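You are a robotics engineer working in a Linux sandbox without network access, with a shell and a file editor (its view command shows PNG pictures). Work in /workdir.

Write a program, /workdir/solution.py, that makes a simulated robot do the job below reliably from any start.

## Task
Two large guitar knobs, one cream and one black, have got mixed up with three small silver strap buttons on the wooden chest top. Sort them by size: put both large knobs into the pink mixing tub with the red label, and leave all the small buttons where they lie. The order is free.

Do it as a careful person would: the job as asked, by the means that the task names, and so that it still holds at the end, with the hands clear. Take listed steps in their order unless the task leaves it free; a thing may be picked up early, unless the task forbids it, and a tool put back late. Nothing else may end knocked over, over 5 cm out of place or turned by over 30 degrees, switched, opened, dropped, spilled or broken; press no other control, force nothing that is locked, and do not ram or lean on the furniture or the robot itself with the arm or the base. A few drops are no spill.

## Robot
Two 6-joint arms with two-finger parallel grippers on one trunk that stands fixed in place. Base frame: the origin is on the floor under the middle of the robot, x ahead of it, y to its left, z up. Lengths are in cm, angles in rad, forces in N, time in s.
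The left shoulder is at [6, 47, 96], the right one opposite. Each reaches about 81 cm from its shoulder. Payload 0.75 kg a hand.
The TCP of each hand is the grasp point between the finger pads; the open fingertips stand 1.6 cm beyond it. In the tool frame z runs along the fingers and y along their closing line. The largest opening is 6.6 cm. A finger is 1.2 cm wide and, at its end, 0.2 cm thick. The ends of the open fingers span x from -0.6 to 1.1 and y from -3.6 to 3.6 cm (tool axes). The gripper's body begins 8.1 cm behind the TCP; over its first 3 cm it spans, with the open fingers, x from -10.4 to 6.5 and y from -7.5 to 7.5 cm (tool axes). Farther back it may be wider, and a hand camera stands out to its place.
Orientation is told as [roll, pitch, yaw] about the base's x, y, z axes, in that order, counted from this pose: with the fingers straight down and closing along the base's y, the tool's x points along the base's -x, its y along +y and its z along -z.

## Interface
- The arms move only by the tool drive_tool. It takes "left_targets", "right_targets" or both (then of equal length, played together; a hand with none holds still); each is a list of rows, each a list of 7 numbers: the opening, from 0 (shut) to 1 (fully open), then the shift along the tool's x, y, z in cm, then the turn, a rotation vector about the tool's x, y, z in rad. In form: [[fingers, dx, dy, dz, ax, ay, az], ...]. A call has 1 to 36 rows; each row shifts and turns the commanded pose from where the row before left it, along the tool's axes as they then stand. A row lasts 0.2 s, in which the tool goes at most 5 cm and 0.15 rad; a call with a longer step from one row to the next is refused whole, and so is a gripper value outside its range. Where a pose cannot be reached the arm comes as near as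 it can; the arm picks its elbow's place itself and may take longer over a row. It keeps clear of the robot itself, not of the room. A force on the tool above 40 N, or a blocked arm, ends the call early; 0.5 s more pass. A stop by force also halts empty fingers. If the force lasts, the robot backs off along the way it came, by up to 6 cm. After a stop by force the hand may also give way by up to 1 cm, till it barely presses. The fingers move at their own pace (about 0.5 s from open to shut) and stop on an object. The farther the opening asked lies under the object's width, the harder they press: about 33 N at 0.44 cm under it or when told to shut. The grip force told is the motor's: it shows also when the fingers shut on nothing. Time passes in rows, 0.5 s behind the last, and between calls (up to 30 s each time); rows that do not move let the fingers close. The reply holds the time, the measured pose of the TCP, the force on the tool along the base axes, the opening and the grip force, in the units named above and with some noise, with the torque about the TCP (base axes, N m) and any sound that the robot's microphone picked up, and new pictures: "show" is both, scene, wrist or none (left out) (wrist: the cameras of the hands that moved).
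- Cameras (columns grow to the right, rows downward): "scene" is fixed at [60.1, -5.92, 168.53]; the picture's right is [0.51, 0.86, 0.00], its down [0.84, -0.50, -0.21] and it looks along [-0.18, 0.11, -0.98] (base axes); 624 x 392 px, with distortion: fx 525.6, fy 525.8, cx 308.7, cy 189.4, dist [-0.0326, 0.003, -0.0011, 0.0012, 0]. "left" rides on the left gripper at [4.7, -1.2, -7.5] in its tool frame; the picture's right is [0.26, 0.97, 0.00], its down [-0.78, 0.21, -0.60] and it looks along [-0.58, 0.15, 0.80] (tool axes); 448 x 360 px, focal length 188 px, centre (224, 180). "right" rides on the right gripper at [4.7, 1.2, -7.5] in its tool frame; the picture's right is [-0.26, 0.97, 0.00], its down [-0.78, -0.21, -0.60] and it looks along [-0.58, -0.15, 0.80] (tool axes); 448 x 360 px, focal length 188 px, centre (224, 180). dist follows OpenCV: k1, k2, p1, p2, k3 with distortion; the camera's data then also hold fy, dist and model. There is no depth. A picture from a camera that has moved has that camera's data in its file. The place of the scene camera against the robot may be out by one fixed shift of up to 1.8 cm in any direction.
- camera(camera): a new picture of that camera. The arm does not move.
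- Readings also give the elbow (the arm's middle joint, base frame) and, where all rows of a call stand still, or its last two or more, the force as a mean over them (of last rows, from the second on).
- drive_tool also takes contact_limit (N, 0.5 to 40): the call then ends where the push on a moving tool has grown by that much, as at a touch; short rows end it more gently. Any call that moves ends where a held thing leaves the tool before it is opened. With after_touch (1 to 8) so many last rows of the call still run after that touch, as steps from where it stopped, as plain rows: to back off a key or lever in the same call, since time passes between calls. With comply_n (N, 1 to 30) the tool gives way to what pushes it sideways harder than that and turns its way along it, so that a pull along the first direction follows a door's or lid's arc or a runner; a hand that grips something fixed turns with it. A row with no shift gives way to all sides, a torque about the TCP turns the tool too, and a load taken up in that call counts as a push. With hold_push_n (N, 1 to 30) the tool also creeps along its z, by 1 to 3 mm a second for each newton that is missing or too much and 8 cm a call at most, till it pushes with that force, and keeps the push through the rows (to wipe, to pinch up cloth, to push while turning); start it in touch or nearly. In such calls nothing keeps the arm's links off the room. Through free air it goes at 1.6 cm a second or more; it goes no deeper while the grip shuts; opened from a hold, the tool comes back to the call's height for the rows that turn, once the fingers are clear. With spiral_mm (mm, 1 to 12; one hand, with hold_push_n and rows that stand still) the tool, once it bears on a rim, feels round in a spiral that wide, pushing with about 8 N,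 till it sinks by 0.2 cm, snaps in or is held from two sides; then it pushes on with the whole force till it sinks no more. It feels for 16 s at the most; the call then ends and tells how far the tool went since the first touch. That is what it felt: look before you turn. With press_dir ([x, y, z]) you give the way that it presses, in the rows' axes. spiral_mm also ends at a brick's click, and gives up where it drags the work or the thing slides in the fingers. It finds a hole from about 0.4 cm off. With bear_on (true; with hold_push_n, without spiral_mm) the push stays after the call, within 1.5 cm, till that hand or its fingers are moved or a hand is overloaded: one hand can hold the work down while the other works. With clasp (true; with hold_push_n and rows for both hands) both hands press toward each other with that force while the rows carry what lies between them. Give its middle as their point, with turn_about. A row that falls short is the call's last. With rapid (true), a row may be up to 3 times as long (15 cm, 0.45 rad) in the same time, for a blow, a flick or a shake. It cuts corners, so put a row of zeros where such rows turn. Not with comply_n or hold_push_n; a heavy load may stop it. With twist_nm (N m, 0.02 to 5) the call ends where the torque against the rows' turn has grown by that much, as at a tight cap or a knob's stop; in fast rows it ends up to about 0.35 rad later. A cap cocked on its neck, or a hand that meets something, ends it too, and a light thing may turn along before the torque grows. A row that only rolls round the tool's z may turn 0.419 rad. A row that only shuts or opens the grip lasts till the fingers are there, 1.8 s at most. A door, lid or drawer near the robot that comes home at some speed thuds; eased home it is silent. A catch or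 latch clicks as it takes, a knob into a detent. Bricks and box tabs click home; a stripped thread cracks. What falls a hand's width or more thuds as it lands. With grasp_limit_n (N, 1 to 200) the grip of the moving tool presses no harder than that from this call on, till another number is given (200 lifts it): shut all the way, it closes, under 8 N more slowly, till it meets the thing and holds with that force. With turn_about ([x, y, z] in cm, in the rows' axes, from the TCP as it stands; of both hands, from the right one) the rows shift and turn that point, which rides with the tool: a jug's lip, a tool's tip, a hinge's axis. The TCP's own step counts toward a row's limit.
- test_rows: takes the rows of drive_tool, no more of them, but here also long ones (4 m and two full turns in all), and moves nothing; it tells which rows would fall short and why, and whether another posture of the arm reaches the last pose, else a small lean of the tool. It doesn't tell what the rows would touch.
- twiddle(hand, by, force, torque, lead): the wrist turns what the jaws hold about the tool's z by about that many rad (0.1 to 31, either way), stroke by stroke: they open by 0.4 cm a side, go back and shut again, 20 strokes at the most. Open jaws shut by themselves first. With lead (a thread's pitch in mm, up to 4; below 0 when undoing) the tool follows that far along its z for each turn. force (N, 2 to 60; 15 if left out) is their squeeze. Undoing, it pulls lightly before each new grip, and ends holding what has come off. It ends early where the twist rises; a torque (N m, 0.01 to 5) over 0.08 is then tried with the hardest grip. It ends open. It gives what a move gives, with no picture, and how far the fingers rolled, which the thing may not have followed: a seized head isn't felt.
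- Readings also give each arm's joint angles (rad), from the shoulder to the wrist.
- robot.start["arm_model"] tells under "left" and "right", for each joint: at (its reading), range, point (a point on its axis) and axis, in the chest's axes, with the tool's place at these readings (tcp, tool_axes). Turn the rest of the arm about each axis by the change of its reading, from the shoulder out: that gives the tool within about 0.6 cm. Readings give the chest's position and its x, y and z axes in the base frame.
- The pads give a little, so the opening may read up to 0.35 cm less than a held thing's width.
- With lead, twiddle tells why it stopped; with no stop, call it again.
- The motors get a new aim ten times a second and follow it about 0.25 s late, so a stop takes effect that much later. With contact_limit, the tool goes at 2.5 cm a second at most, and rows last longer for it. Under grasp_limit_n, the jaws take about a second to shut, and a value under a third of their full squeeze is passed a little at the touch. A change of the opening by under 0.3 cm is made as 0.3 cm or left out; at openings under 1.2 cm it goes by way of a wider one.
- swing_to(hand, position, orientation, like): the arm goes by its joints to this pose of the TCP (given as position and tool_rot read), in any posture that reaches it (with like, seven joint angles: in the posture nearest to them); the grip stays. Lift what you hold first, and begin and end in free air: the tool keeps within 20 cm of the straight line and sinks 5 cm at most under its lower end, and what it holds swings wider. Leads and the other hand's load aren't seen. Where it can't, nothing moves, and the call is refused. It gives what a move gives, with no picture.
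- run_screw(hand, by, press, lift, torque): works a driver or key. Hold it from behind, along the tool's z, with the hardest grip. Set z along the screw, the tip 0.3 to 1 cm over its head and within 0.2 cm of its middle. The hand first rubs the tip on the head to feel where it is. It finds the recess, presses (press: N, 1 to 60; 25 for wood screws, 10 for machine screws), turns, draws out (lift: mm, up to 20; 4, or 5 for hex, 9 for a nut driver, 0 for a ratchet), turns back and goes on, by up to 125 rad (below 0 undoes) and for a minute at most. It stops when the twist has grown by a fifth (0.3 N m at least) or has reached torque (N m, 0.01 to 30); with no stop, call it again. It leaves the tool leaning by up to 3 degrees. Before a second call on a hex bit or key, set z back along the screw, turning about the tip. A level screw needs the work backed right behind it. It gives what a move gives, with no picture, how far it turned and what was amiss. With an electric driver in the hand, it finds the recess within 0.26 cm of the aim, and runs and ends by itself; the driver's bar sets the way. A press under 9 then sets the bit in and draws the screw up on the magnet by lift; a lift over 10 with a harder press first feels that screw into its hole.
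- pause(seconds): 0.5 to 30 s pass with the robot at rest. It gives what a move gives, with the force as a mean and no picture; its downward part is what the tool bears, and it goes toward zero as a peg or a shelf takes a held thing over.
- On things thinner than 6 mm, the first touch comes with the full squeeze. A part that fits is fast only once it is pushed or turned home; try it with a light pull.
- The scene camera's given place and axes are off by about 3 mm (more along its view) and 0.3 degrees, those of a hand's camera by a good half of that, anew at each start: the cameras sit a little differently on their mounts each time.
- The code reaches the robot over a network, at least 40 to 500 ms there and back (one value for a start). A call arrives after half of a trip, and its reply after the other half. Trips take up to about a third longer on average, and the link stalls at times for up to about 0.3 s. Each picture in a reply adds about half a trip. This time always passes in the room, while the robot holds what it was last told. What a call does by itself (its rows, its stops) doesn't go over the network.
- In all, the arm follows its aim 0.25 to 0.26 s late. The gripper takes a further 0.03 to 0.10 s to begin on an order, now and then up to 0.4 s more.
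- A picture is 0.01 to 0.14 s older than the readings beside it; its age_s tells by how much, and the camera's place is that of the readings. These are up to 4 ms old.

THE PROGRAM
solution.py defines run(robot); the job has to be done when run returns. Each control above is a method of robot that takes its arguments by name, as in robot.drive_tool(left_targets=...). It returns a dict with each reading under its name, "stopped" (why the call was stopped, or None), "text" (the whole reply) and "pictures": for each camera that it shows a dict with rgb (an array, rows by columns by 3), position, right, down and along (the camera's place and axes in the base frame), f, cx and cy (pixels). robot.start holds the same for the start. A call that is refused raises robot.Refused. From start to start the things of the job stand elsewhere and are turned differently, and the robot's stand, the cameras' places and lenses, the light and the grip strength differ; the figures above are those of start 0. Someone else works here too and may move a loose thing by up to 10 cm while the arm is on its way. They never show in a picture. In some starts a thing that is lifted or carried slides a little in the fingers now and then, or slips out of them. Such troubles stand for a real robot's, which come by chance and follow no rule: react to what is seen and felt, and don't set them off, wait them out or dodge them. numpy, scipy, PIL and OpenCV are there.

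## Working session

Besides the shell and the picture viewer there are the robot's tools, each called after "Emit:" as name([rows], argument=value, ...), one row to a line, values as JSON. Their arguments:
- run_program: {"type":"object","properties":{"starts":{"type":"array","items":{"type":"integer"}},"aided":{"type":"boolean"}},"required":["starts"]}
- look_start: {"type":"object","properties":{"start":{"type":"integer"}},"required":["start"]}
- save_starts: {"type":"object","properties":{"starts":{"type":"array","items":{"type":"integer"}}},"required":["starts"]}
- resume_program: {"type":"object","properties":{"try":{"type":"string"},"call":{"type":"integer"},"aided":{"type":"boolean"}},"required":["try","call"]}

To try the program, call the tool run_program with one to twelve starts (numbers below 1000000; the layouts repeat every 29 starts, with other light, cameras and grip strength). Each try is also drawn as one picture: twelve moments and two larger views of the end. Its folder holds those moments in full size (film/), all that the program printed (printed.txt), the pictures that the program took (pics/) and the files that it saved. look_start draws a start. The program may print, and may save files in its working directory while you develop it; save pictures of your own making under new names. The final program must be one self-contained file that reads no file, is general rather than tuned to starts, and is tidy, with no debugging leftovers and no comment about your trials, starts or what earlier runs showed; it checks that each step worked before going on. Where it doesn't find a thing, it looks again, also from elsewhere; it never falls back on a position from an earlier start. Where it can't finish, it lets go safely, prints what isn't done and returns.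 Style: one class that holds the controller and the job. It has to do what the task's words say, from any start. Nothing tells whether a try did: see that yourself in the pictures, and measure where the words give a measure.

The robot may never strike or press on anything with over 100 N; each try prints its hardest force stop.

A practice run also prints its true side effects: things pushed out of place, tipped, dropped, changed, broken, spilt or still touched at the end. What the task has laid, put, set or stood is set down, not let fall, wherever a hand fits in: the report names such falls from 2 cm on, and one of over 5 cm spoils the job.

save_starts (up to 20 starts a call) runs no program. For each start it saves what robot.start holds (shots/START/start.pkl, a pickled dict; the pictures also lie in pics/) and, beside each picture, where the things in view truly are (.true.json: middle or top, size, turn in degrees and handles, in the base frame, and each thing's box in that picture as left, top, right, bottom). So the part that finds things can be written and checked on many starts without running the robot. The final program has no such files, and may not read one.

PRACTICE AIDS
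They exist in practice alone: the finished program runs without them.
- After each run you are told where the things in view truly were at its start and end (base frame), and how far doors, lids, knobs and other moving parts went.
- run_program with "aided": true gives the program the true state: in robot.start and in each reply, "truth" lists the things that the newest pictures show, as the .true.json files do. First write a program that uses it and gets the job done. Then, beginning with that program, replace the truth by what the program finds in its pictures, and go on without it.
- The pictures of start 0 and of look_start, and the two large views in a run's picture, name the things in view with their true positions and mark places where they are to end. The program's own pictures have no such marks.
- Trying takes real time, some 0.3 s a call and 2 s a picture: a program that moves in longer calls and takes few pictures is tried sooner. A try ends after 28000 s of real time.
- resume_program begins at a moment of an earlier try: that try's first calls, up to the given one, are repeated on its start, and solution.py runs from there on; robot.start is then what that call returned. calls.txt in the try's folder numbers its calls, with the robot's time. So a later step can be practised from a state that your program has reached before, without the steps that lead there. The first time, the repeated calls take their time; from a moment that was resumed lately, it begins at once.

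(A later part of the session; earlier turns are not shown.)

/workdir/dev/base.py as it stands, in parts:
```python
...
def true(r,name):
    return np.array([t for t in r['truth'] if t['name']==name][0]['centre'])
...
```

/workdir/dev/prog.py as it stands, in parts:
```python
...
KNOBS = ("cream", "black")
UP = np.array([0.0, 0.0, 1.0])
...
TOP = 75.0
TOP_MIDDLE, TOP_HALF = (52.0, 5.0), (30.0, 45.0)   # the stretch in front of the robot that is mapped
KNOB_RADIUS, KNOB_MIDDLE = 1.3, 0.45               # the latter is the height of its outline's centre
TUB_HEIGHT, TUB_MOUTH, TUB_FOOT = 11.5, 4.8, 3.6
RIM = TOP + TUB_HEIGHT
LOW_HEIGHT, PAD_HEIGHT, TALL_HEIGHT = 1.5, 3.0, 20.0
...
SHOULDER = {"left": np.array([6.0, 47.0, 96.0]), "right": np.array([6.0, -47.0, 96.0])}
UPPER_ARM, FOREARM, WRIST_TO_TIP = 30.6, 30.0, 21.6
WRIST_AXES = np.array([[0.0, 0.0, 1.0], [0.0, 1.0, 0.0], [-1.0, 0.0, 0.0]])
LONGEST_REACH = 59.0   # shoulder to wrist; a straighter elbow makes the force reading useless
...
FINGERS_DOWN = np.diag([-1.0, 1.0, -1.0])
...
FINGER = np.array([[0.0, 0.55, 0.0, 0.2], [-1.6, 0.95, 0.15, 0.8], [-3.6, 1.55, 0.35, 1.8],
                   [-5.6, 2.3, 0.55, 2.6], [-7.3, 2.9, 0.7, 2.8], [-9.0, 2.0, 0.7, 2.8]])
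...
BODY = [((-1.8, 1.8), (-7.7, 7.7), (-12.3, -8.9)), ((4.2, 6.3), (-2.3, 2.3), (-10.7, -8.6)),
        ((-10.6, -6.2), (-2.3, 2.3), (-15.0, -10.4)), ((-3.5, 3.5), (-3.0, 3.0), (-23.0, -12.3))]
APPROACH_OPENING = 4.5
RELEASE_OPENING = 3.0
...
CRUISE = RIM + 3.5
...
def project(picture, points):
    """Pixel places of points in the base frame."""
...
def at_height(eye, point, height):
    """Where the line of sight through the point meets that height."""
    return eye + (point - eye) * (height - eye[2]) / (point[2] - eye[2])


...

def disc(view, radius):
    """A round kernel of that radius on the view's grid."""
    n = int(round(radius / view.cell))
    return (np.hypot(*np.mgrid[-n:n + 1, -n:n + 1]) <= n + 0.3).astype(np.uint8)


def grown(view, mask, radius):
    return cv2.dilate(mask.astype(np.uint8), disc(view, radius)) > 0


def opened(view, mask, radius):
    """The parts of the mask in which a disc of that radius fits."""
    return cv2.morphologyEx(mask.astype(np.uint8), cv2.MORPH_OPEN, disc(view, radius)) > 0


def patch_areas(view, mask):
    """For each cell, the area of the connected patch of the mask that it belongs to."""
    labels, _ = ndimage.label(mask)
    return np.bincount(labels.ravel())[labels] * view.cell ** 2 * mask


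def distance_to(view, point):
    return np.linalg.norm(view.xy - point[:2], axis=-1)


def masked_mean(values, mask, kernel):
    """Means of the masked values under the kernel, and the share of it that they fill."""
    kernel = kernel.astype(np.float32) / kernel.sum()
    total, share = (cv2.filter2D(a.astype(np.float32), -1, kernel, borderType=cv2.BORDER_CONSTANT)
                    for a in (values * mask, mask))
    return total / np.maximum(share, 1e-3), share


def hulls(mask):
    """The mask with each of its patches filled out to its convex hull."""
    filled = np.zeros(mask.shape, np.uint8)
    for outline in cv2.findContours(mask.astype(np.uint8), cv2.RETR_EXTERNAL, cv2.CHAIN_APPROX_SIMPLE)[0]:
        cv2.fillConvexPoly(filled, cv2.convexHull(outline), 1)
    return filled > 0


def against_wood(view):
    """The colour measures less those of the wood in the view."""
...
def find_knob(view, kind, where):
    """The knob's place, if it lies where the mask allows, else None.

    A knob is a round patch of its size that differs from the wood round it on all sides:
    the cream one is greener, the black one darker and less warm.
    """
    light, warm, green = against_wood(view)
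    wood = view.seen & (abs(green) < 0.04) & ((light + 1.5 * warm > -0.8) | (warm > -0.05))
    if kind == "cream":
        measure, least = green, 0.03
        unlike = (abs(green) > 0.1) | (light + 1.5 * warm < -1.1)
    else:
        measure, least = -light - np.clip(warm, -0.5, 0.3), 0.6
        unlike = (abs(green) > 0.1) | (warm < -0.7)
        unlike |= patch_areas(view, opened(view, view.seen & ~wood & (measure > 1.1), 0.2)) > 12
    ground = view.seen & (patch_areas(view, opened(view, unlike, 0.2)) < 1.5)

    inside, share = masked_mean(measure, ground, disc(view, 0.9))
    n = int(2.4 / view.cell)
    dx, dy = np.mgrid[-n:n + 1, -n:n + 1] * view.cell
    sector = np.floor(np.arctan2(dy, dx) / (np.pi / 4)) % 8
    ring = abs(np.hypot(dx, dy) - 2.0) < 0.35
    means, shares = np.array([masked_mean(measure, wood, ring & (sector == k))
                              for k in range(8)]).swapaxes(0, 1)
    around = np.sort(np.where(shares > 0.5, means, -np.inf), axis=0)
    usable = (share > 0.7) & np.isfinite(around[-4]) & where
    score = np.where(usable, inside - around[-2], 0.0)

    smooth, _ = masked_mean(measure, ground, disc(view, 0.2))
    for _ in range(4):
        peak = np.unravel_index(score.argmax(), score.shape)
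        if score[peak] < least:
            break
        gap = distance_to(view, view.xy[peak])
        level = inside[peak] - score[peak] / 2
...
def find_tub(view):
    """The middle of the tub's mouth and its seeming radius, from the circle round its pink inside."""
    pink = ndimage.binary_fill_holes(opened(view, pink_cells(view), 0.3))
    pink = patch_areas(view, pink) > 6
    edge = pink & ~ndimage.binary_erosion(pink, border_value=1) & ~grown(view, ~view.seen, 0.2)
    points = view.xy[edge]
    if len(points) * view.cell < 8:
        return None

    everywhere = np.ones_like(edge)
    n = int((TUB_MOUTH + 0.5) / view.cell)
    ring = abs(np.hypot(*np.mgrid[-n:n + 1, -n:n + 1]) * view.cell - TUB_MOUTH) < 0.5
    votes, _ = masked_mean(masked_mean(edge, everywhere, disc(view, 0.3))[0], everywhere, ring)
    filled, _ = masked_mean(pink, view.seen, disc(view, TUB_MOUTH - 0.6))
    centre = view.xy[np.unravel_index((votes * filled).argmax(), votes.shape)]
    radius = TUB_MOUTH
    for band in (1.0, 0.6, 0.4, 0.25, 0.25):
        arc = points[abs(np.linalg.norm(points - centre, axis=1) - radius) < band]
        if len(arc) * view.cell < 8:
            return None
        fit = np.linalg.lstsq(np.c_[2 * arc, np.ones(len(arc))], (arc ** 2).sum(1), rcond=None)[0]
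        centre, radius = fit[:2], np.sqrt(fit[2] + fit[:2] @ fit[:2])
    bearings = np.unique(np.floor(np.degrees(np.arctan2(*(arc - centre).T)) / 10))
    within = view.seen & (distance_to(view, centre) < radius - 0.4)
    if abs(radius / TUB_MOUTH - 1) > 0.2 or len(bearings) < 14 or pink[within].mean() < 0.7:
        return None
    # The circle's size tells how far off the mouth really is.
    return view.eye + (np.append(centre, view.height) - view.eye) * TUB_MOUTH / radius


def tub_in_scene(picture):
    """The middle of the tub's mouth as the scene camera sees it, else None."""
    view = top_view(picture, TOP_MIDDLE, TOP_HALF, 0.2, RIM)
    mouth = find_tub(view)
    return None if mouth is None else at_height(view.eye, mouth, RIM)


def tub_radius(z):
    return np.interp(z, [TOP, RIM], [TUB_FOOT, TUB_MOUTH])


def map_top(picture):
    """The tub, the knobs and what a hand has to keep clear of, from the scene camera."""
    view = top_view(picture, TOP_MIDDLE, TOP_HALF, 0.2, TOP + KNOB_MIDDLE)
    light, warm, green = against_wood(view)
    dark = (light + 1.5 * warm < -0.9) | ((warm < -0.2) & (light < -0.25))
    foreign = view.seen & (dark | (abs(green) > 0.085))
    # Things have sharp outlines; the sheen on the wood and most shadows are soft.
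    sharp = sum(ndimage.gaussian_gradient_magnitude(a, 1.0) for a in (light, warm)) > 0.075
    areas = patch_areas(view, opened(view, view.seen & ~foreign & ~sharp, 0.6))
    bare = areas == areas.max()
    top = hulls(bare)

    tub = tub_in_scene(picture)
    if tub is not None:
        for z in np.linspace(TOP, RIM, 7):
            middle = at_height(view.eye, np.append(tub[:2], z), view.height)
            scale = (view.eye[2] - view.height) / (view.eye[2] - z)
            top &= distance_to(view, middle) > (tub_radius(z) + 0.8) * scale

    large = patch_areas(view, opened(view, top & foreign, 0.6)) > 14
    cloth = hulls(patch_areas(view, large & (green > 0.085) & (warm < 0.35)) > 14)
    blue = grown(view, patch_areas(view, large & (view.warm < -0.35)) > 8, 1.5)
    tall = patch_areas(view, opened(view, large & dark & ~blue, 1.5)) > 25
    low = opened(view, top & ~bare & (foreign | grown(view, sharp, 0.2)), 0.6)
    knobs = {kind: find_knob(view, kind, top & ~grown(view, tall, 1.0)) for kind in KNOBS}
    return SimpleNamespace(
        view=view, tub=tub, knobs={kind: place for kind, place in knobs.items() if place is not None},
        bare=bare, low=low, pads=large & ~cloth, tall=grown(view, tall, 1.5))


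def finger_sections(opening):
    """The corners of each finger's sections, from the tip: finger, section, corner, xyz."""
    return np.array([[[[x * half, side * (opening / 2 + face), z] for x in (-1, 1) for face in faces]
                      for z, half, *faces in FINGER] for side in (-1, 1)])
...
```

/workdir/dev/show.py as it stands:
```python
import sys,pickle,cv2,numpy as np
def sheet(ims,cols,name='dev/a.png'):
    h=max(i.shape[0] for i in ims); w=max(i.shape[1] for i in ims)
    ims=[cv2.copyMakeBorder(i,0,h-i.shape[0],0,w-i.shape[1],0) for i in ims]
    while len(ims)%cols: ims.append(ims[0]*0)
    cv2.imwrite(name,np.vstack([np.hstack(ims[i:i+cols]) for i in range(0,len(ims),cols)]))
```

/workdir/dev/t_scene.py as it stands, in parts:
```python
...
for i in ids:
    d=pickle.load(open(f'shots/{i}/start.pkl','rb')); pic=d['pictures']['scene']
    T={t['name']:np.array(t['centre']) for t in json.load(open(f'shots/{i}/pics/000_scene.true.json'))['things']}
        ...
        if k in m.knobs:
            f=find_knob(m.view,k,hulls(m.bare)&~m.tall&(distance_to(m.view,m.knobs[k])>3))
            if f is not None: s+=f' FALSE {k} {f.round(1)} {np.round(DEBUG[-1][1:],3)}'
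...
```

View /workdir/dev/a.png

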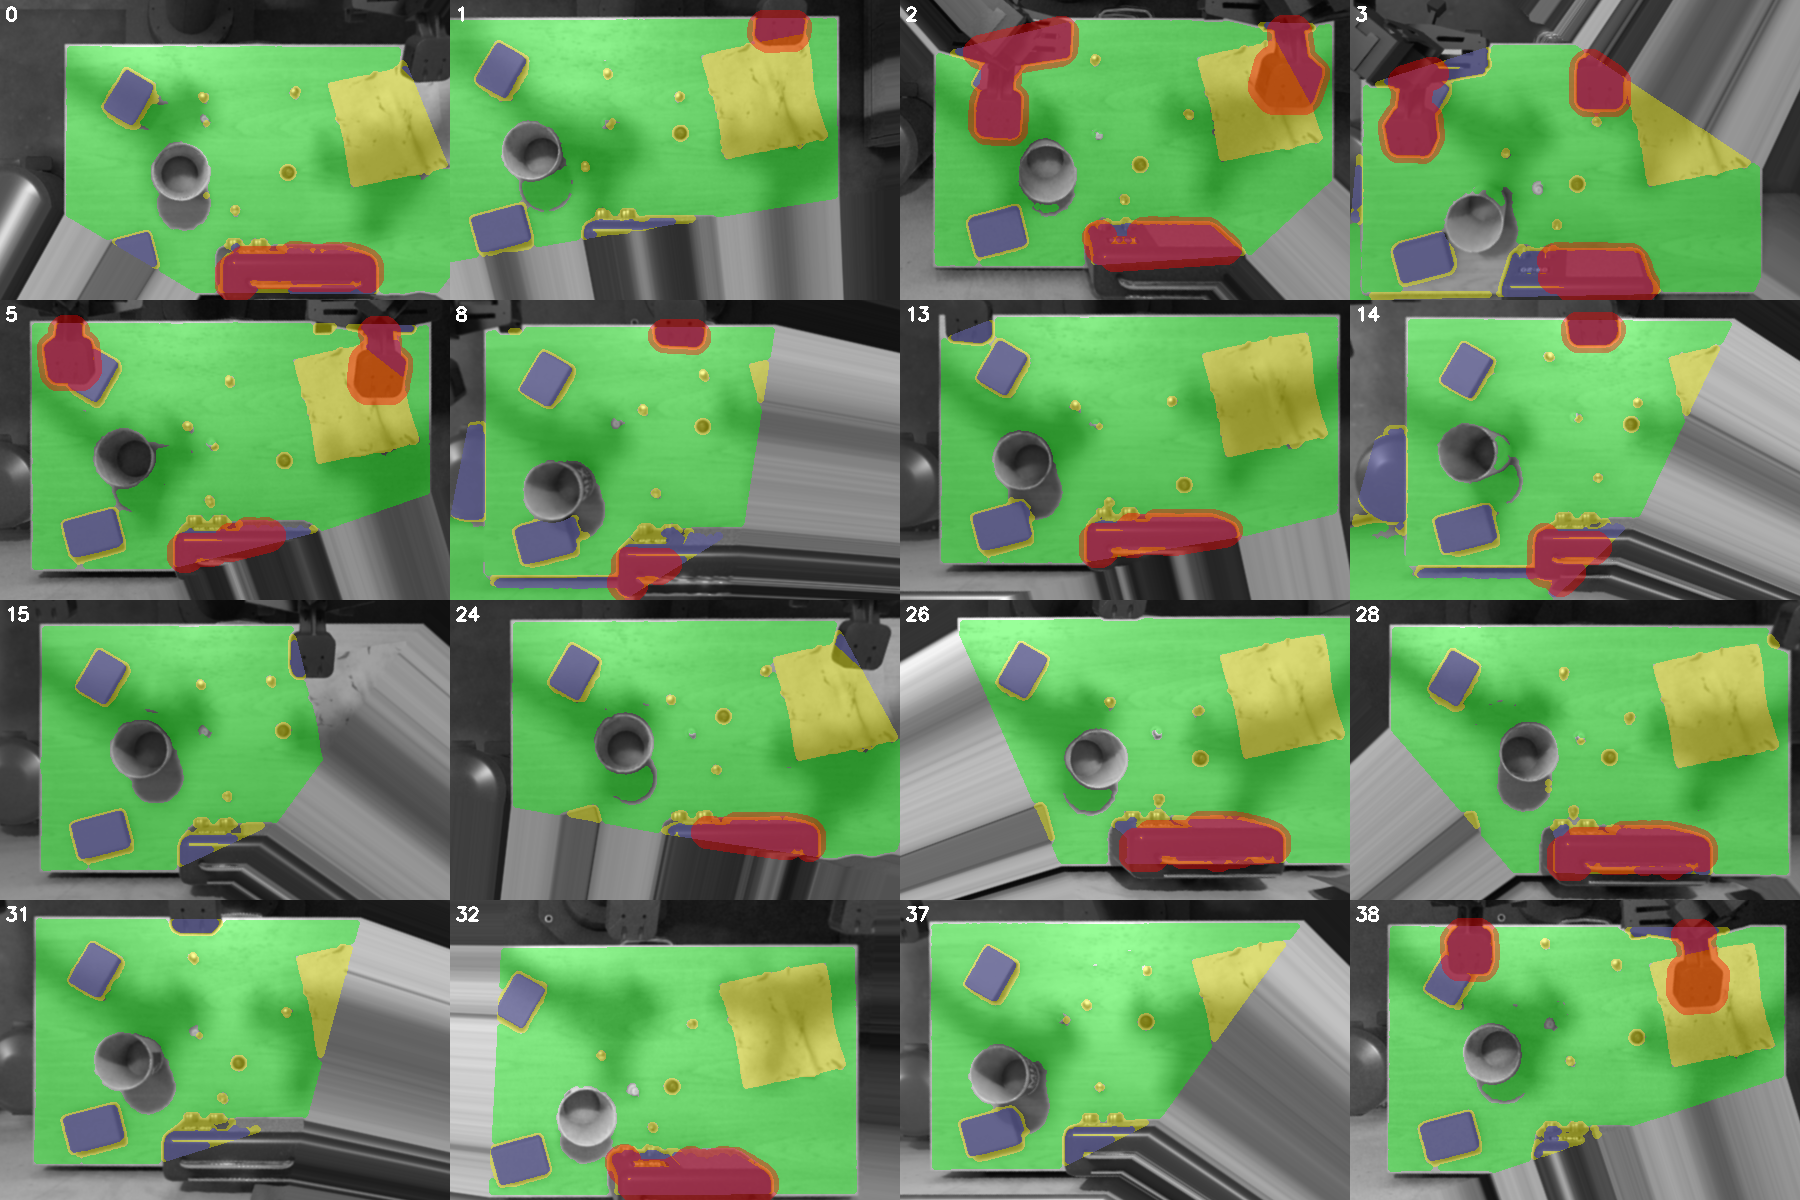

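```bash
cd /workdir; cat > dev/t_crop.py <<'E'
import sys,json,pickle;sys.path.insert(0,'dev')
from show import *
exec(open('dev/prog.py').read())
ims=[]
for i,p in [(4,(76.4,-15.1)),(5,(26.2,27.9)),(8,(47.3,-35.1)),(14,(75,-7)),(14,(66,-38.7)),(15,(68.3,1)),(18,(75.8,-12.2)),(20,(71.8,-19.9)),(22,(67.7,2.5)),(28,(68.1,2.3)),(36,(69.2,6.4)),(39,(33.4,-34.5))]:
    pic=pickle.load(open(f'shots/{i}/start.pkl','rb'))['pictures']['scene']
    xy=np.stack(np.meshgrid(p[0]+np.arange(-7,7,.05),p[1]+np.arange(-7,7,.05),indexing='ij'),-1)
    px=project(pic,np.dstack([xy,np.full(xy.shape[:2],75.4)])).astype('f')
    im=cv2.remap(pic['rgb'][...,::-1].copy(),px,None,1); cv2.putText(im,str(i),(5,20),0,.6,(255,255,255),2); ims.append(im)
sheet(ims,6)
E
python3 dev/t_crop.py
```

```text
(no output)
```

View /workdir/dev/a.png

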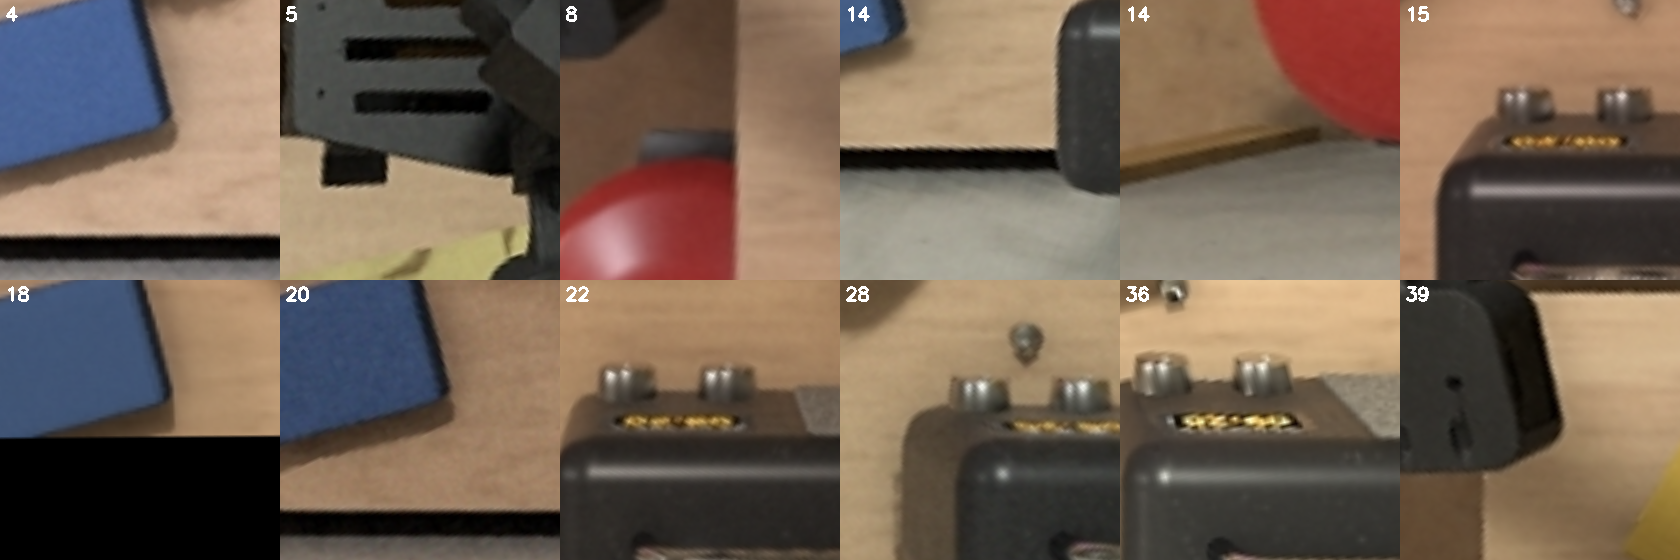

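```bash
cd /workdir; python3 - <<'E'
s=open('dev/prog.py').read()
old=s[s.index('    light, warm, green = against_wood(view)\n    wood = view.seen & (abs(green) < 0.04)'):s.index('    means, shares = np.array')]
new='''    light, warm, green = against_wood(view)
    wood = view.seen & (abs(green) < 0.04) & ((light + 1.5 * warm > -0.8) | (warm > -0.05))
    if kind == "cream":
        measure, least = green, 0.03
        unlike, size = (abs(green) > 0.1) | (light + 1.5 * warm < -1.1), 1.5
    else:
        measure, least = -light - np.clip(warm, -0.5, 0.3), 0.75
        unlike, size = (abs(green) > 0.1) | (~wood & (measure > 0.85)), 12.0
    unlike = patch_areas(view, opened(view, view.seen & unlike, 0.2)) > size
    ground = view.seen & ~grown(view, unlike, 0.3)

    inside, share = masked_mean(measure, ground, disc(view, 0.9))
    ring = annulus(view, 1.65, 2.35)
    n = len(ring) // 2
    sector = np.floor(np.arctan2(*np.mgrid[-n:n + 1, -n:n + 1]) / (np.pi / 4)) % 8
'''
s=s.replace(old,new)
s=s.replace('''def disc(view, radius):
    """A round kernel of that radius on the view's grid."""
    n = int(round(radius / view.cell))
    return (np.hypot(*np.mgrid[-n:n + 1, -n:n + 1]) <= n + 0.3).astype(np.uint8)
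''','''def annulus(view, inner, outer):
    """A ring-shaped kernel on the view's grid."""
    n = int(round(outer / view.cell))
    radii = np.hypot(*np.mgrid[-n:n + 1, -n:n + 1])
    return (radii >= inner / view.cell) & (radii <= n + 0.3)


def disc(view, radius):
    return annulus(view, 0.0, radius).astype(np.uint8)
''')
s=s.replace('''    n = int((TUB_MOUTH + 0.5) / view.cell)
    ring = abs(np.hypot(*np.mgrid[-n:n + 1, -n:n + 1]) * view.cell - TUB_MOUTH) < 0.5
''','''    ring = annulus(view, TUB_MOUTH - 0.5, TUB_MOUTH + 0.5)
''')
old=s[s.index('    areas = patch_areas(view, opened(view, view.seen & ~foreign'):s.index('    tub = tub_in_scene(picture)')]
s=s.replace(old,'''    areas = patch_areas(view, opened(view, view.seen & ~foreign & ~sharp, 0.6))
    bare = areas == areas.max()
    top = hulls(bare)
    amid_wood = masked_mean(areas > 10, view.seen, annulus(view, 2.2, 3.2))[0] > 0.35

''')
old=s[s.index('    tall = patch_areas(view, opened(view, large & dark'):s.index('def finger_sections')]
s=s.replace(old,'''    far = view.xy[..., 0] > TOP_MIDDLE[0]
    tall = grown(view, patch_areas(view, large & dark & far & ~blue) > 8, 8.0) & foreign & ~blue
    tall = grown(view, patch_areas(view, opened(view, tall, 1.0)) > 14, 1.5)
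    low = opened(view, top & ~bare & (foreign | grown(view, sharp, 0.2)), 0.6)
    knobs = {kind: find_knob(view, kind, top & amid_wood) for kind in KNOBS}
    return SimpleNamespace(
        view=view, tub=tub, knobs={kind: place for kind, place in knobs.items() if place is not None},
        bare=bare, low=low, pads=large & ~cloth, tall=tall, W=top & amid_wood)


''')
open('dev/prog.py','w').write(s)
t=open('dev/t_scene.py').read().replace("hulls(m.bare)&~m.tall&","m.W&");open('dev/t_scene.py','w').write(t)
E
python3 dev/t_scene.py dev/prog.py 0 1 2 3 5 8 13 14 15 24 26 28 31 32 37 38
```

```text
15 0.41  cream [0.5 0.6] black [0.5 0.7] tub [-0.06 -0.18] FALSE cream [68.3  0.8 75.4] [3.2   0.032]
26 0.40  cream [-0.8 -0.5] black [-0.9 -0.5] tub [0.09 0.03] FALSE black [ 64.4 -11.7  75.4] [5.64  0.936]
39 0.39  cream [1.1 0.7] black [-15.6 -42.9] tub [16.65 43.39] FALSE black [50.1  9.3 75.4] [4.68  1.313] WRONG
40 [[4.24  0.04  3.48  1.13 ]
 [5.    0.054 4.62  1.275]
 [5.4   0.066 5.04  1.513]]
```

View /workdir/dev/a.png

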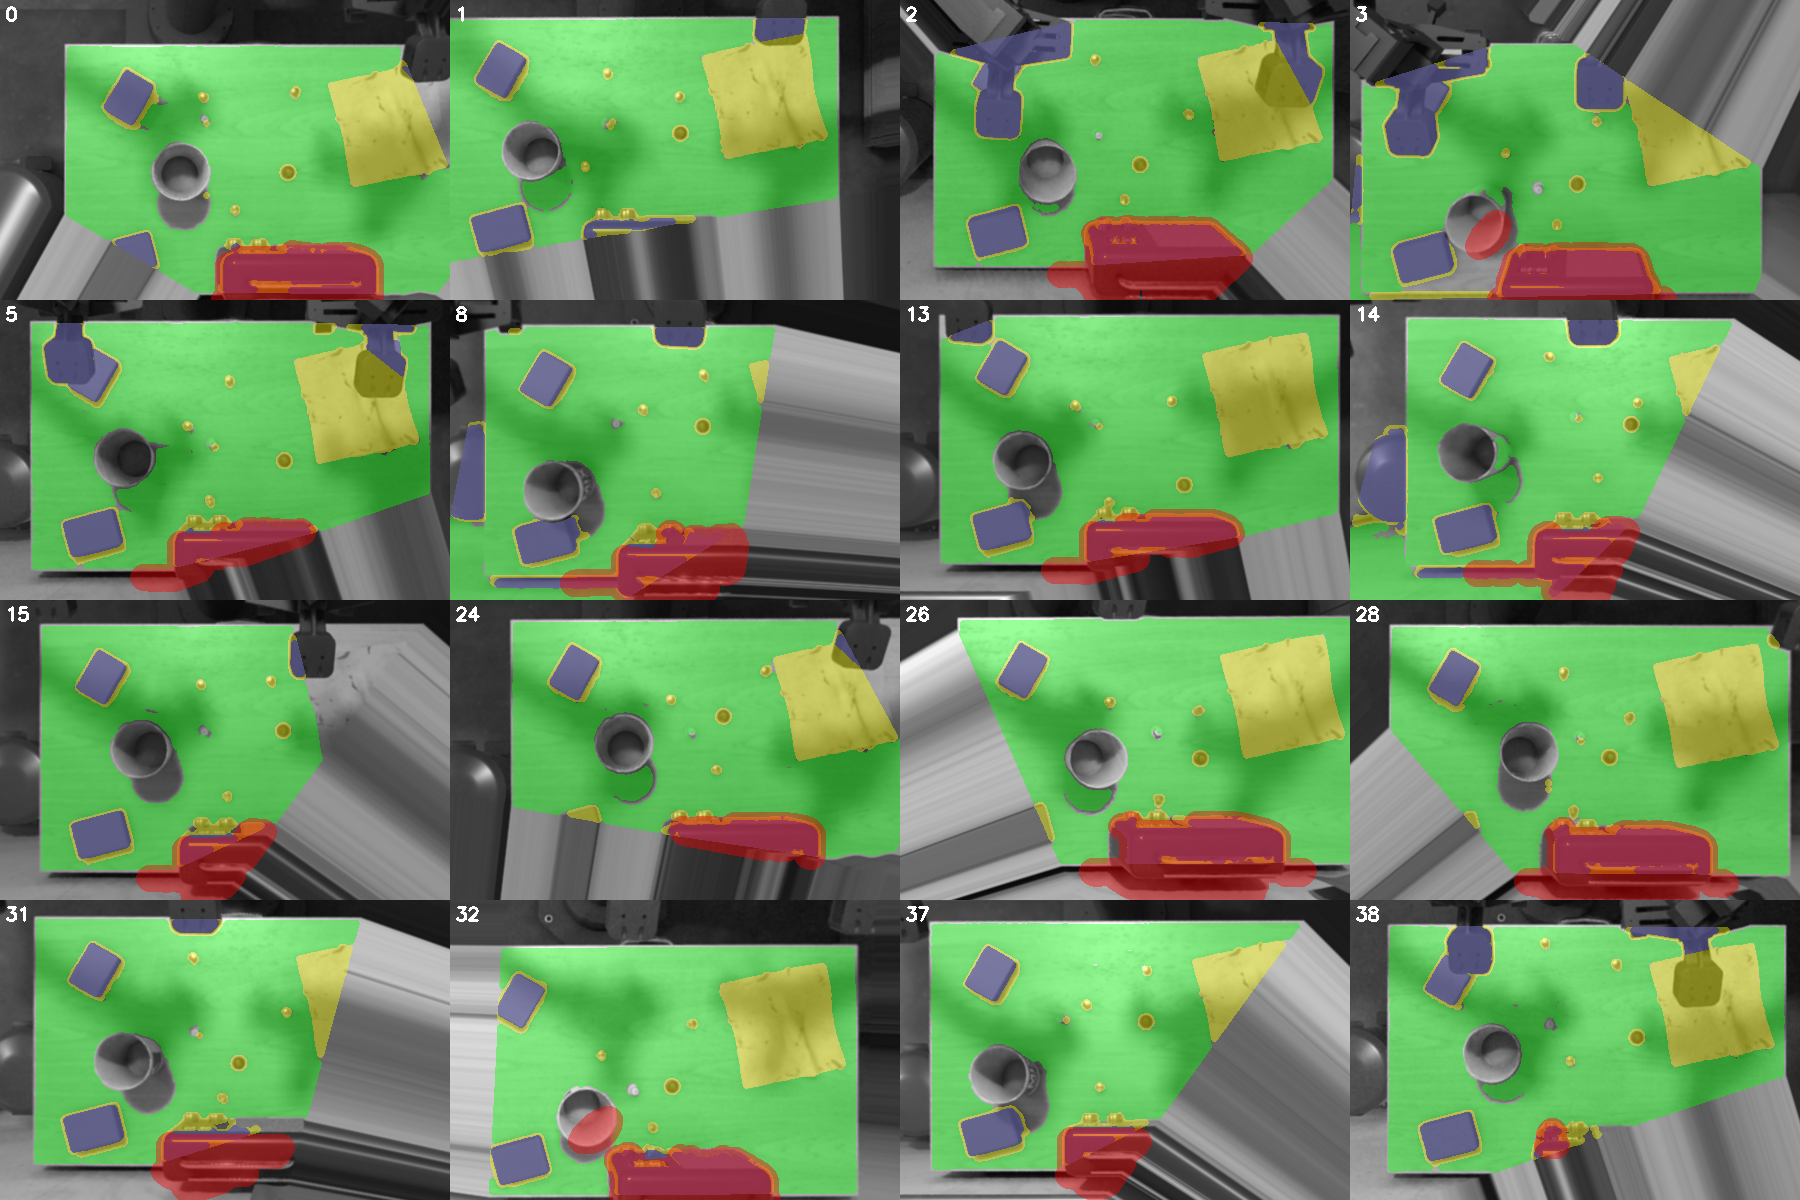

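```bash
cd /workdir; python3 - <<'E'
s=open('dev/prog.py').read()
s=s.replace('''    usable = (share > 0.7) & np.isfinite(around[-4]) & where
''','''    usable = where & (share > 0.7) & np.isfinite(around[-4]) & (masked_mean(wood, view.seen, ring)[0] > 0.7)
''')
old=s[s.index('    tub = tub_in_scene(picture)\n'):]
new='''    tub = tub_in_scene(picture)
    if tub is not None:
        for z in np.linspace(TOP, RIM, 7):
            middle = at_height(view.eye, np.append(tub[:2], z), view.height)
            scale = (view.eye[2] - view.height) / (view.eye[2] - z)
            beside = distance_to(view, middle) > (tub_radius(z) + 0.8) * scale
            top, foreign = top & beside, foreign & beside

    large = patch_areas(view, opened(view, top & foreign, 0.6)) > 14
    cloth = hulls(patch_areas(view, large & (green > 0.085) & (warm < 0.35)) > 14)
    blue = grown(view, patch_areas(view, large & (view.warm < -0.35)) > 8, 1.5)
    radio = foreign & dark & ~blue & (view.xy[..., 0] > TOP_MIDDLE[0])
    radio &= grown(view, patch_areas(view, radio & large) > 8, 8.0)
    knobs = {kind: find_knob(view, kind, top & amid_wood) for kind in KNOBS}
    return SimpleNamespace(
        view=view, tub=tub, knobs={kind: place for kind, place in knobs.items() if place is not None},
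        bare=bare, low=opened(view, top & ~bare & (foreign | grown(view, sharp, 0.2)), 0.6),
        pads=large & ~cloth, tall=grown(view, opened(view, radio, 1.0), 1.5), W=top & amid_wood)


# ---------------------------------------------------------------- planning

def arm_angles(hand, tip, axes):
    """The distance from shoulder to wrist, and the five angles that give the hand its axes:
    the forearm's heading and slope, and the wrist's three joints."""
    arm = tip - WRIST_TO_TIP * axes[..., 2] - SHOULDER[hand]
    reach = np.linalg.norm(arm, axis=-1)
    at_wrist = np.arccos(np.clip((reach ** 2 + FOREARM ** 2 - UPPER_ARM ** 2) / (2 * reach * FOREARM), -1, 1))
    forearm = np.stack([np.arctan2(arm[..., 1], arm[..., 0]), at_wrist - np.arcsin(arm[..., 2] / reach)], -1)
    wrist = Rotation.from_euler("ZY", forearm).inv() * Rotation.from_matrix(axes @ WRIST_AXES.T)
    return reach, np.concatenate([forearm, wrist.as_euler("XYX")], -1)


def axes_from(angles):
    """The hand's axes at the five angles of arm_angles."""
    turn = Rotation.from_euler("ZY", angles[..., :2]) * Rotation.from_euler("XYX", angles[..., 2:])
    return turn.as_matrix() @ WRIST_AXES


def straight_path(hand, start, end, step):
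    """Tips and axes along a straight line between two poses; the wrist turns within its range."""
    first, last = (arm_angles(hand, *pose)[1] for pose in (start, end))
    count = int(max(np.linalg.norm(end[0] - start[0]) / step, abs(last - first).sum() / 0.14)) + 1
    shares = np.linspace(0, 1, count + 1)[:, None]
    return start[0] + shares * (end[0] - start[0]), axes_from(first + shares * (last - first))


def outward(hand, place):
    """The level direction from the hand's shoulder to the place."""
    line = (place - SHOULDER[hand]) * [1, 1, 0]
    return line / np.linalg.norm(line)


def raised(hand, tip, rise):
    """The tip so much higher, and a little nearer the shoulder so that it stays in reach."""
    return tip + np.multiply.outer(rise, UP - 0.2 * outward(hand, np.reshape(tip, (-1, 3))[0]))


def finger_sections(opening):
    """The corners of each finger's sections, from the tip: finger, section, corner, xyz."""
    return np.array([[[[x * half, side * (opening / 2 + face), z] for x in (-1, 1) for face in faces]
                      for z, half, *faces in FINGER] for side in (-1, 1)])


def hand_outline(opening):
    """Points on the outer edges of the fingers and on the leading faces of the hand's body."""
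    z = np.arange(0.0, -9.0, -0.8)
    half, outer = (np.interp(-z, -FINGER[:, 0], FINGER[:, i]) for i in (1, 3))
    points = [np.c_[x * half, side * (opening / 2 + outer), z] for x in (-1, 1) for side in (-1, 1)]
    for xs, ys, zs in BODY:
        face = np.meshgrid(*(np.linspace(*span, int(np.ptp(span) / 2.5) + 2) for span in (xs, ys)), zs[1])
        points += [np.stack(face, -1).reshape(-1, 3), np.stack(np.meshgrid(xs, ys, zs[0]), -1).reshape(-1, 3)]
    return np.vstack(points)


def obstacles(top, target=None, shift=(0.0, 0.0)):
    """What a hand must miss, leaving out the knob that it is after.

    shift: how far from the map's places the hand's own camera sees things.
    """
    view, low = top.view, top.low.copy()
    for kind, place in top.knobs.items():
        if kind == target:
            low &= distance_to(view, place) > KNOB_RADIUS + 1.0
        else:
            low |= distance_to(view, place) < KNOB_RADIUS + 0.2
    fields = [(TOP + height, ndimage.distance_transform_edt(~mask) * view.cell) for mask, height in
              ((low, LOW_HEIGHT), (top.pads, PAD_HEIGHT), (top.tall, TALL_HEIGHT)) if mask.any()]
    return SimpleNamespace(corner=view.xy[0, 0] + shift, cell=view.cell, fields=fields, tub=top.tub[:2] + shift)


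def clearance(room, tips, axes, opening):
    """For each pose, the least gap between the hand and the things on the top.

    Parts far from the tip count as nearer than they are, since the hand's lean is unsure.
    """
    outline = hand_outline(opening)
    points = np.reshape(tips, (-1, 1, 3)) + outline @ axes.swapaxes(-1, -2)
    xy, z = points[..., :2], points[..., 2]
    gaps = np.hypot(np.linalg.norm(xy - room.tub, axis=-1) - tub_radius(z), np.maximum(z - RIM, 0))
    cells = np.moveaxis((xy - room.corner) / room.cell, -1, 0)
    for height, field in room.fields:
        aside = ndimage.map_coordinates(field, cells, order=0, mode="nearest")
        gaps = np.minimum(gaps, np.hypot(aside, np.maximum(z - height, 0)))
    gaps = np.where(outline[:, 2] < -8, np.minimum(gaps, z - TOP), gaps)
    return (gaps + 0.06 * outline[:, 2]).min(1)


def attitudes(hand, place, leans):
    """Ways to hold the hand at a place: their axes, leans and sideways tilts.

    At a lean above zero the fingers point away from the shoulder with the hand's camera on
    their upper side, where it looks almost straight down on what they reach for.
    """
    line = outward(hand, place)
    yaw, lean, tilt = (a.ravel() for a in np.meshgrid(
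        np.arctan2(line[1], line[0]) + np.radians(np.arange(0, 360, 6)),
        np.radians(leans), np.radians([-10, -5, 0, 5, 10])))
    return Rotation.from_euler("ZYX", np.c_[yaw, lean, tilt]).as_matrix() @ FINGERS_DOWN, lean, tilt


def strain(hand, tips, axes, roll):
    """How awkward the poses are for the arm, whose wrist stands at that roll; inf if it can't."""
    reach, angles = arm_angles(hand, tips, axes)
    twist, bend, last = angles[:, 2:].T
    possible = (reach <= LONGEST_REACH) & (abs(twist) < 1.3) & (bend > 0.35) & (bend < 1.75) & (abs(last) < 2.85)
    cost = 0.25 * np.maximum(reach - 56.0, 0) ** 2 + 0.3 * twist ** 2 + 0.05 * abs(last - roll)
    return np.where(possible, cost, np.inf)


def plan_grasp(room, hand, place, roll):
    """The best way to bring the open fingers down round a knob at that place, else None."""
    axes, lean, tilt = attitudes(hand, place, np.arange(-48, 39, 2.5))
    rises = np.array([0.0, 4.0, 8.0, CRUISE - TOP])
    tips = raised(hand, np.append(place[:2], TOP + 0.2), rises)
    cost = np.maximum(strain(hand, tips[0], axes, roll), strain(hand, tips[-1], axes, roll))
    cost += ((lean - 0.35) / 0.4) ** 2 + (tilt / 0.12) ** 2
    best = np.argsort(cost)[:min(1500, np.isfinite(cost).sum())]
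    if not len(best):
        return None
    gap = np.min([clearance(room, tip, axes[best], APPROACH_OPENING) for tip in tips[:-1]], axis=0)
    cost = cost[best] + 8 * np.maximum(1.3 - gap, 0) ** 2
    choice = cost.argmin()
    if gap[choice] < -0.1:
        return None
    return SimpleNamespace(axes=axes[best[choice]], cost=cost[choice], gap=gap[choice], lean=lean[best[choice]], tilt=tilt[best[choice]])


def plan_drop(room, hand, roll):
    """The best way to hold a knob deep inside the tub's mouth, else None.

    The plan's offset leads from the middle of the mouth to the tip.
    """
    mouth = np.append(room.tub, RIM)
    axes, lean, tilt = attitudes(hand, mouth, np.arange(5, 62, 3))
    plans = []
    for depth in (4.0, 3.0, 2.0, 1.0, 0.0):
        for back in (0.0, 1.0, 2.0):
            slant = axes[:, :, 2] / -axes[:, 2:, 2] * [1, 1, 0]
            offsets = 0.8 * depth * slant - back * outward(hand, mouth) - depth * UP
            tips = mouth + offsets
            cost = np.maximum(strain(hand, tips, axes, roll),
                              strain(hand, raised(hand, tips, np.full(len(tips), depth + 4)), axes, roll))
            cost += ((lean - 0.3) / 0.6) ** 2 + (tilt / 0.3) ** 2 + 0.8 * (4 - depth) + 0.3 * back
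            best = np.argsort(cost)[:min(100, np.isfinite(cost).sum())]
            if len(best):
                gap = clearance(room, tips[best], axes[best], RELEASE_OPENING)
                plans += [SimpleNamespace(axes=axes[i], offset=offsets[i], cost=cost[i] + 8 * max(1.0 - g, 0) ** 2, gap=g, lean=lean[i], tilt=tilt[i])
                          for i, g in zip(best, gap) if g > 0.4]
    return min(plans, key=lambda plan: plan.cost, default=None)
DEBUG=[]
'''
s=s.replace(old,new)
open('dev/prog.py','w').write(s)
E
cat > dev/t_plan.py <<'E'
import sys,json,pickle,time,glob,os;sys.path.insert(0,'dev')
exec(open('dev/prog.py').read())
def f(h,p,tip):
    if p is None: return '      -                    '
    r,a=arm_angles(h,tip,p.axes)
    return f'c{p.cost:4.1f} l{np.degrees(p.lean):3.0f} t{np.degrees(p.tilt):3.0f} g{p.gap:.1f} D{r:.0f} q{a[4]:4.1f}'
for i in range(29):
    pic=pickle.load(open(f'shots/{i}/start.pkl','rb'))['pictures']['scene']
    T={t['name']:np.array(t['centre']) for t in json.load(open(f'shots/{i}/pics/000_scene.true.json'))['things']}
    m=map_top(pic); sh=(T['black volume knob']-m.knobs['black'])[:2]
    t0=time.time(); s=f'{i:2} '
    for k,h in (('black','left'),('cream','left'),('cream','right')):
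        room=obstacles(m,k,sh); pl=np.append(m.knobs[k][:2]+sh,75.2)
        s+=f(h,plan_grasp(room,h,pl,0),pl)+' | '
    t1=time.time()
    p=plan_drop(room,'right',0); s+=f('right',p,np.append(room.tub,RIM)+p.offset)+f' {p.offset.round(1)}'
    print(s,f'{t1-t0:.1f} {time.time()-t1:.1f}')
E
python3 dev/t_scene.py dev/prog.py; python3 dev/t_plan.py
```

```text
26 0.38  cream [-0.8 -0.5] black [-0.9 -0.5] tub [0.09 0.03] FALSE black [ 64.4 -11.7  75.4] [5.64  0.936]
39 0.40  cream [1.1 0.7] black [1.1 0.9] tub [-0.02 -0.41] FALSE black [ 33.5 -34.4  75.4] [4.16  1.069]
40 [[4.24  0.04  4.12  1.13 ]
 [5.    0.054 4.64  1.275]
 [5.4   0.066 5.04  1.441]]
 0 c 0.1 l 20 t  0 g5.8 D56 q 1.8 | c 0.1 l 20 t  0 g1.8 D56 q 2.4 | c 0.1 l 20 t  0 g2.5 D56 q-2.3 | c 2.7 l 32 t  0 g1.1 D56 q-2.8 [ 0.4  0.2 -1. ] 0.6 0.5
 1 c 0.1 l 20 t  0 g3.0 D56 q-2.0 | c 1.2 l 37 t  0 g1.5 D57 q 2.7 | c 0.1 l 20 t  0 g3.9 D56 q-1.4 | c 1.0 l  8 t  0 g0.9 D56 q 1.0 [-0.3  0.2 -3. ] 0.4 0.4
 2 c 0.1 l 20 t  0 g4.1 D56 q-2.7 | c 0.2 l 22 t  0 g3.5 D56 q-2.7 | c 0.3 l 27 t  0 g1.4 D56 q-2.2 | c 1.7 l 17 t  0 g1.2 D56 q-2.6 [ 0.5  0.1 -2. ] 0.5 0.4
 3 c 0.5 l 32 t  0 g1.3 D57 q-2.7 | c11.1 l-43 t  5 g1.0 D59 q 0.5 | c 3.0 l 37 t -5 g1.3 D59 q-2.1 | c 2.7 l 32 t  0 g1.1 D56 q-2.8 [ 0.5  0.2 -1. ] 0.3 0.4
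 4 c 0.1 l 20 t  0 g4.1 D55 q-1.5 | c 0.2 l 27 t  0 g3.1 D56 q-2.8 | c 1.3 l 37 t  5 g1.2 D56 q 2.6 | c 1.8 l 20 t  0 g1.1 D56 q 2.7 [ 0.4  0.4 -2. ] 0.4 0.5
 5 c 0.1 l 20 t  0 g1.5 D56 q-1.4 | c 0.1 l 20 t  0 g2.4 D56 q-2.6 | c 0.5 l 32 t  0 g1.6 D56 q-2.5 | c 1.4 l 11 t  0 g0.8 D56 q 2.8 [ 0.3  0.4 -3. ] 0.5 0.5
 6 c 0.2 l 22 t  0 g2.3 D56 q 2.5 | c 0.2 l 24 t  0 g1.3 D56 q-2.8 | c 0.3 l 27 t  0 g2.2 D56 q 2.8 | c 1.4 l 11 t  0 g0.8 D56 q 2.7 [ 0.3  0.4 -3. ] 0.5 0.5
 7 c 0.1 l 20 t  0 g4.1 D56 q 1.8 | c 0.1 l 20 t  0 g2.2 D56 q-1.2 | c 0.9 l 37 t  0 g1.3 D57 q-2.5 | c 2.3 l 26 t  0 g0.8 D56 q 2.7 [ 0.4  0.7 -2. ] 0.4 0.5
 8 c 0.1 l 20 t  0 g5.8 D56 q-1.2 | c 0.4 l 30 t  0 g3.2 D56 q-2.8 | c 0.1 l 20 t  0 g1.9 D56 q-1.5 | c 1.7 l 17 t  0 g1.2 D56 q-2.6 [ 0.5  0.1 -2. ] 0.5 0.5
 9 c 0.1 l 20 t  0 g4.7 D56 q 0.9 | c 0.1 l 20 t  0 g2.2 D56 q 2.4 | c 0.2 l 22 t  0 g1.6 D56 q-2.0 | c 1.3 l 11 t  0 g0.8 D56 q-2.3 [ 0.5 -0.  -3. ] 0.5 0.4
10 c 0.1 l 20 t  0 g3.8 D56 q 1.6 | c 0.2 l 22 t  0 g3.5 D56 q-2.7 | c 0.1 l 20 t  0 g3.9 D56 q-1.9 | c 1.3 l 11 t  0 g0.8 D56 q-1.9 [ 0.4 -0.2 -3. ] 0.5 0.5
11 c 0.1 l 20 t  0 g2.5 D56 q-2.3 | c 0.4 l 30 t  0 g3.1 D57 q 2.8 | c 1.3 l 24 t  0 g1.3 D58 q-2.3 | c 1.4 l 11 t  0 g0.8 D56 q-2.4 [ 0.5 -0.  -3. ] 0.5 0.5
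12 c 0.1 l 20 t  0 g2.8 D56 q-1.6 | c 0.3 l 30 t  0 g3.3 D56 q 2.8 | c 0.8 l 37 t  0 g1.3 D56 q-2.1 | c 1.9 l 23 t  0 g0.9 D57 q 2.7 [ 0.4  0.5 -2. ] 0.4 0.5
13 c 0.2 l 20 t  0 g1.3 D56 q 2.4 | c 0.2 l 24 t  0 g1.8 D56 q-2.6 | c 0.1 l 20 t  0 g1.4 D56 q-2.3 | c 1.7 l 17 t  0 g1.2 D56 q-2.3 [ 0.5 -0.1 -2. ] 0.5 0.5
14 c 0.1 l 20 t  0 g2.5 D56 q-0.7 | c 0.1 l 20 t  0 g5.0 D56 q-1.5 | c 0.3 l 30 t  0 g2.1 D56 q 2.8 | c 1.7 l 17 t  0 g1.2 D56 q 2.3 [ 0.1  0.5 -2. ] 0.5 0.5
15 c 0.1 l 20 t  0 g4.3 D56 q 0.9 | c 0.1 l 20 t  0 g2.1 D56 q 2.7 | c 0.4 l 30 t  0 g1.8 D57 q-1.9 | c 1.4 l 11 t  0 g0.8 D56 q 2.4 [ 0.1  0.5 -3. ] 0.6 0.5
16 c 0.0 l 20 t  0 g3.8 D54 q-0.0 | c 0.2 l 22 t  0 g2.4 D56 q-2.7 | c 4.4 l 37 t-10 g1.1 D58 q-1.9 | c 2.5 l 26 t  0 g0.8 D57 q-2.7 [ 0.7  0.3 -2. ] 0.5 0.4
17 c 0.1 l 20 t  0 g2.8 D56 q 1.4 | c 0.2 l 22 t  0 g4.2 D56 q-2.5 | c 0.8 l 37 t  0 g1.5 D57 q 2.7 | c 1.7 l 17 t  0 g1.2 D56 q-2.3 [ 0.5 -0.1 -2. ] 0.4 0.5
18 c 0.2 l 22 t  0 g2.1 D56 q-2.7 | c 0.1 l 20 t  0 g2.8 D55 q-1.8 | c 0.8 l 37 t  0 g1.4 D57 q-2.7 | c 3.5 l 38 t  0 g0.9 D57 q-2.8 [ 0.6  0.3 -1. ] 0.5 0.5
19 c 0.1 l 20 t  0 g1.6 D56 q 2.2 | c 0.1 l 20 t  0 g1.5 D56 q 1.8 | c11.4 l-46 t  5 g1.1 D59 q 0.8 | c 2.8 l 35 t  0 g1.0 D56 q 2.8 [ 0.3  0.4 -1. ] 0.4 0.5
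20 c 0.1 l 20 t  0 g1.4 D56 q-0.9 | c 0.1 l 20 t  0 g2.7 D56 q 1.9 | c 0.3 l 30 t  0 g1.9 D56 q 2.8 | c 1.1 l  8 t  0 g0.9 D56 q 1.7 [-0.1  0.3 -3. ] 0.5 0.5
21 c 0.0 l 17 t  0 g2.5 D56 q 0.3 | c 0.1 l 20 t  0 g3.2 D56 q-1.6 | c 9.5 l-43 t  0 g1.2 D59 q 1.1 | c 2.3 l 26 t  0 g0.8 D56 q-2.7 [ 0.7  0.3 -2. ] 0.5 0.5
22 c 0.1 l 20 t  0 g5.5 D56 q-1.1 | c 0.6 l 34 t  0 g1.3 D56 q-2.7 | c 0.1 l 20 t  0 g3.1 D56 q-1.3 | c 0.9 l  5 t  0 g1.0 D55 q 0.0 [-0.2 -0.1 -3. ] 0.5 0.5
23 c 0.1 l 20 t  0 g1.4 D53 q 2.0 | c 0.2 l 22 t  0 g3.7 D56 q-2.7 | c 0.2 l 24 t  0 g1.4 D56 q-2.4 | c 1.1 l  8 t  0 g0.9 D56 q-1.9 [ 0.3 -0.2 -3. ] 0.5 0.4
24 c 0.1 l 17 t  0 g1.7 D56 q-0.6 | c 0.1 l 20 t  0 g1.4 D56 q-1.6 | c 4.7 l 37 t  0 g0.8 D59 q-2.2 | c 1.8 l 23 t  0 g0.9 D56 q 2.6 [ 0.3  0.6 -2. ] 0.4 0.5
25 c 0.1 l 20 t  0 g1.4 D52 q-2.2 | c 0.2 l 27 t  0 g1.3 D56 q-2.8 | c 2.2 l 37 t  0 g1.5 D58 q-1.9 | c 1.9 l 23 t  0 g0.9 D57 q 2.7 [ 0.4  0.6 -2. ] 0.5 0.5
26 c 0.1 l 20 t  0 g3.7 D56 q 1.3 | c 0.1 l 20 t  0 g3.4 D56 q-1.4 | c12.9 l-43 t 10 g0.9 D59 q 0.8 | c 2.7 l 32 t  0 g1.1 D56 q-2.8 [ 0.4  0.3 -1. ] 0.5 0.5
27 c 0.1 l 20 t  0 g4.3 D56 q 1.9 | c 0.3 l 30 t  0 g2.9 D56 q-2.8 | c15.9 l-40 t 10 g0.5 D59 q 0.3 | c 2.8 l 32 t  0 g1.1 D56 q-2.8 [ 0.5  0.2 -1. ] 0.4 0.5
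28 c 0.1 l 20 t  0 g3.1 D56 q-1.8 | c 0.1 l 20 t  0 g2.5 D56 q-1.9 | c 2.8 l 32 t -5 g1.1 D58 q-2.0 | c 1.7 l 20 t  0 g1.1 D56 q-2.5 [ 0.6  0.1 -2. ] 0.5 0.5
```

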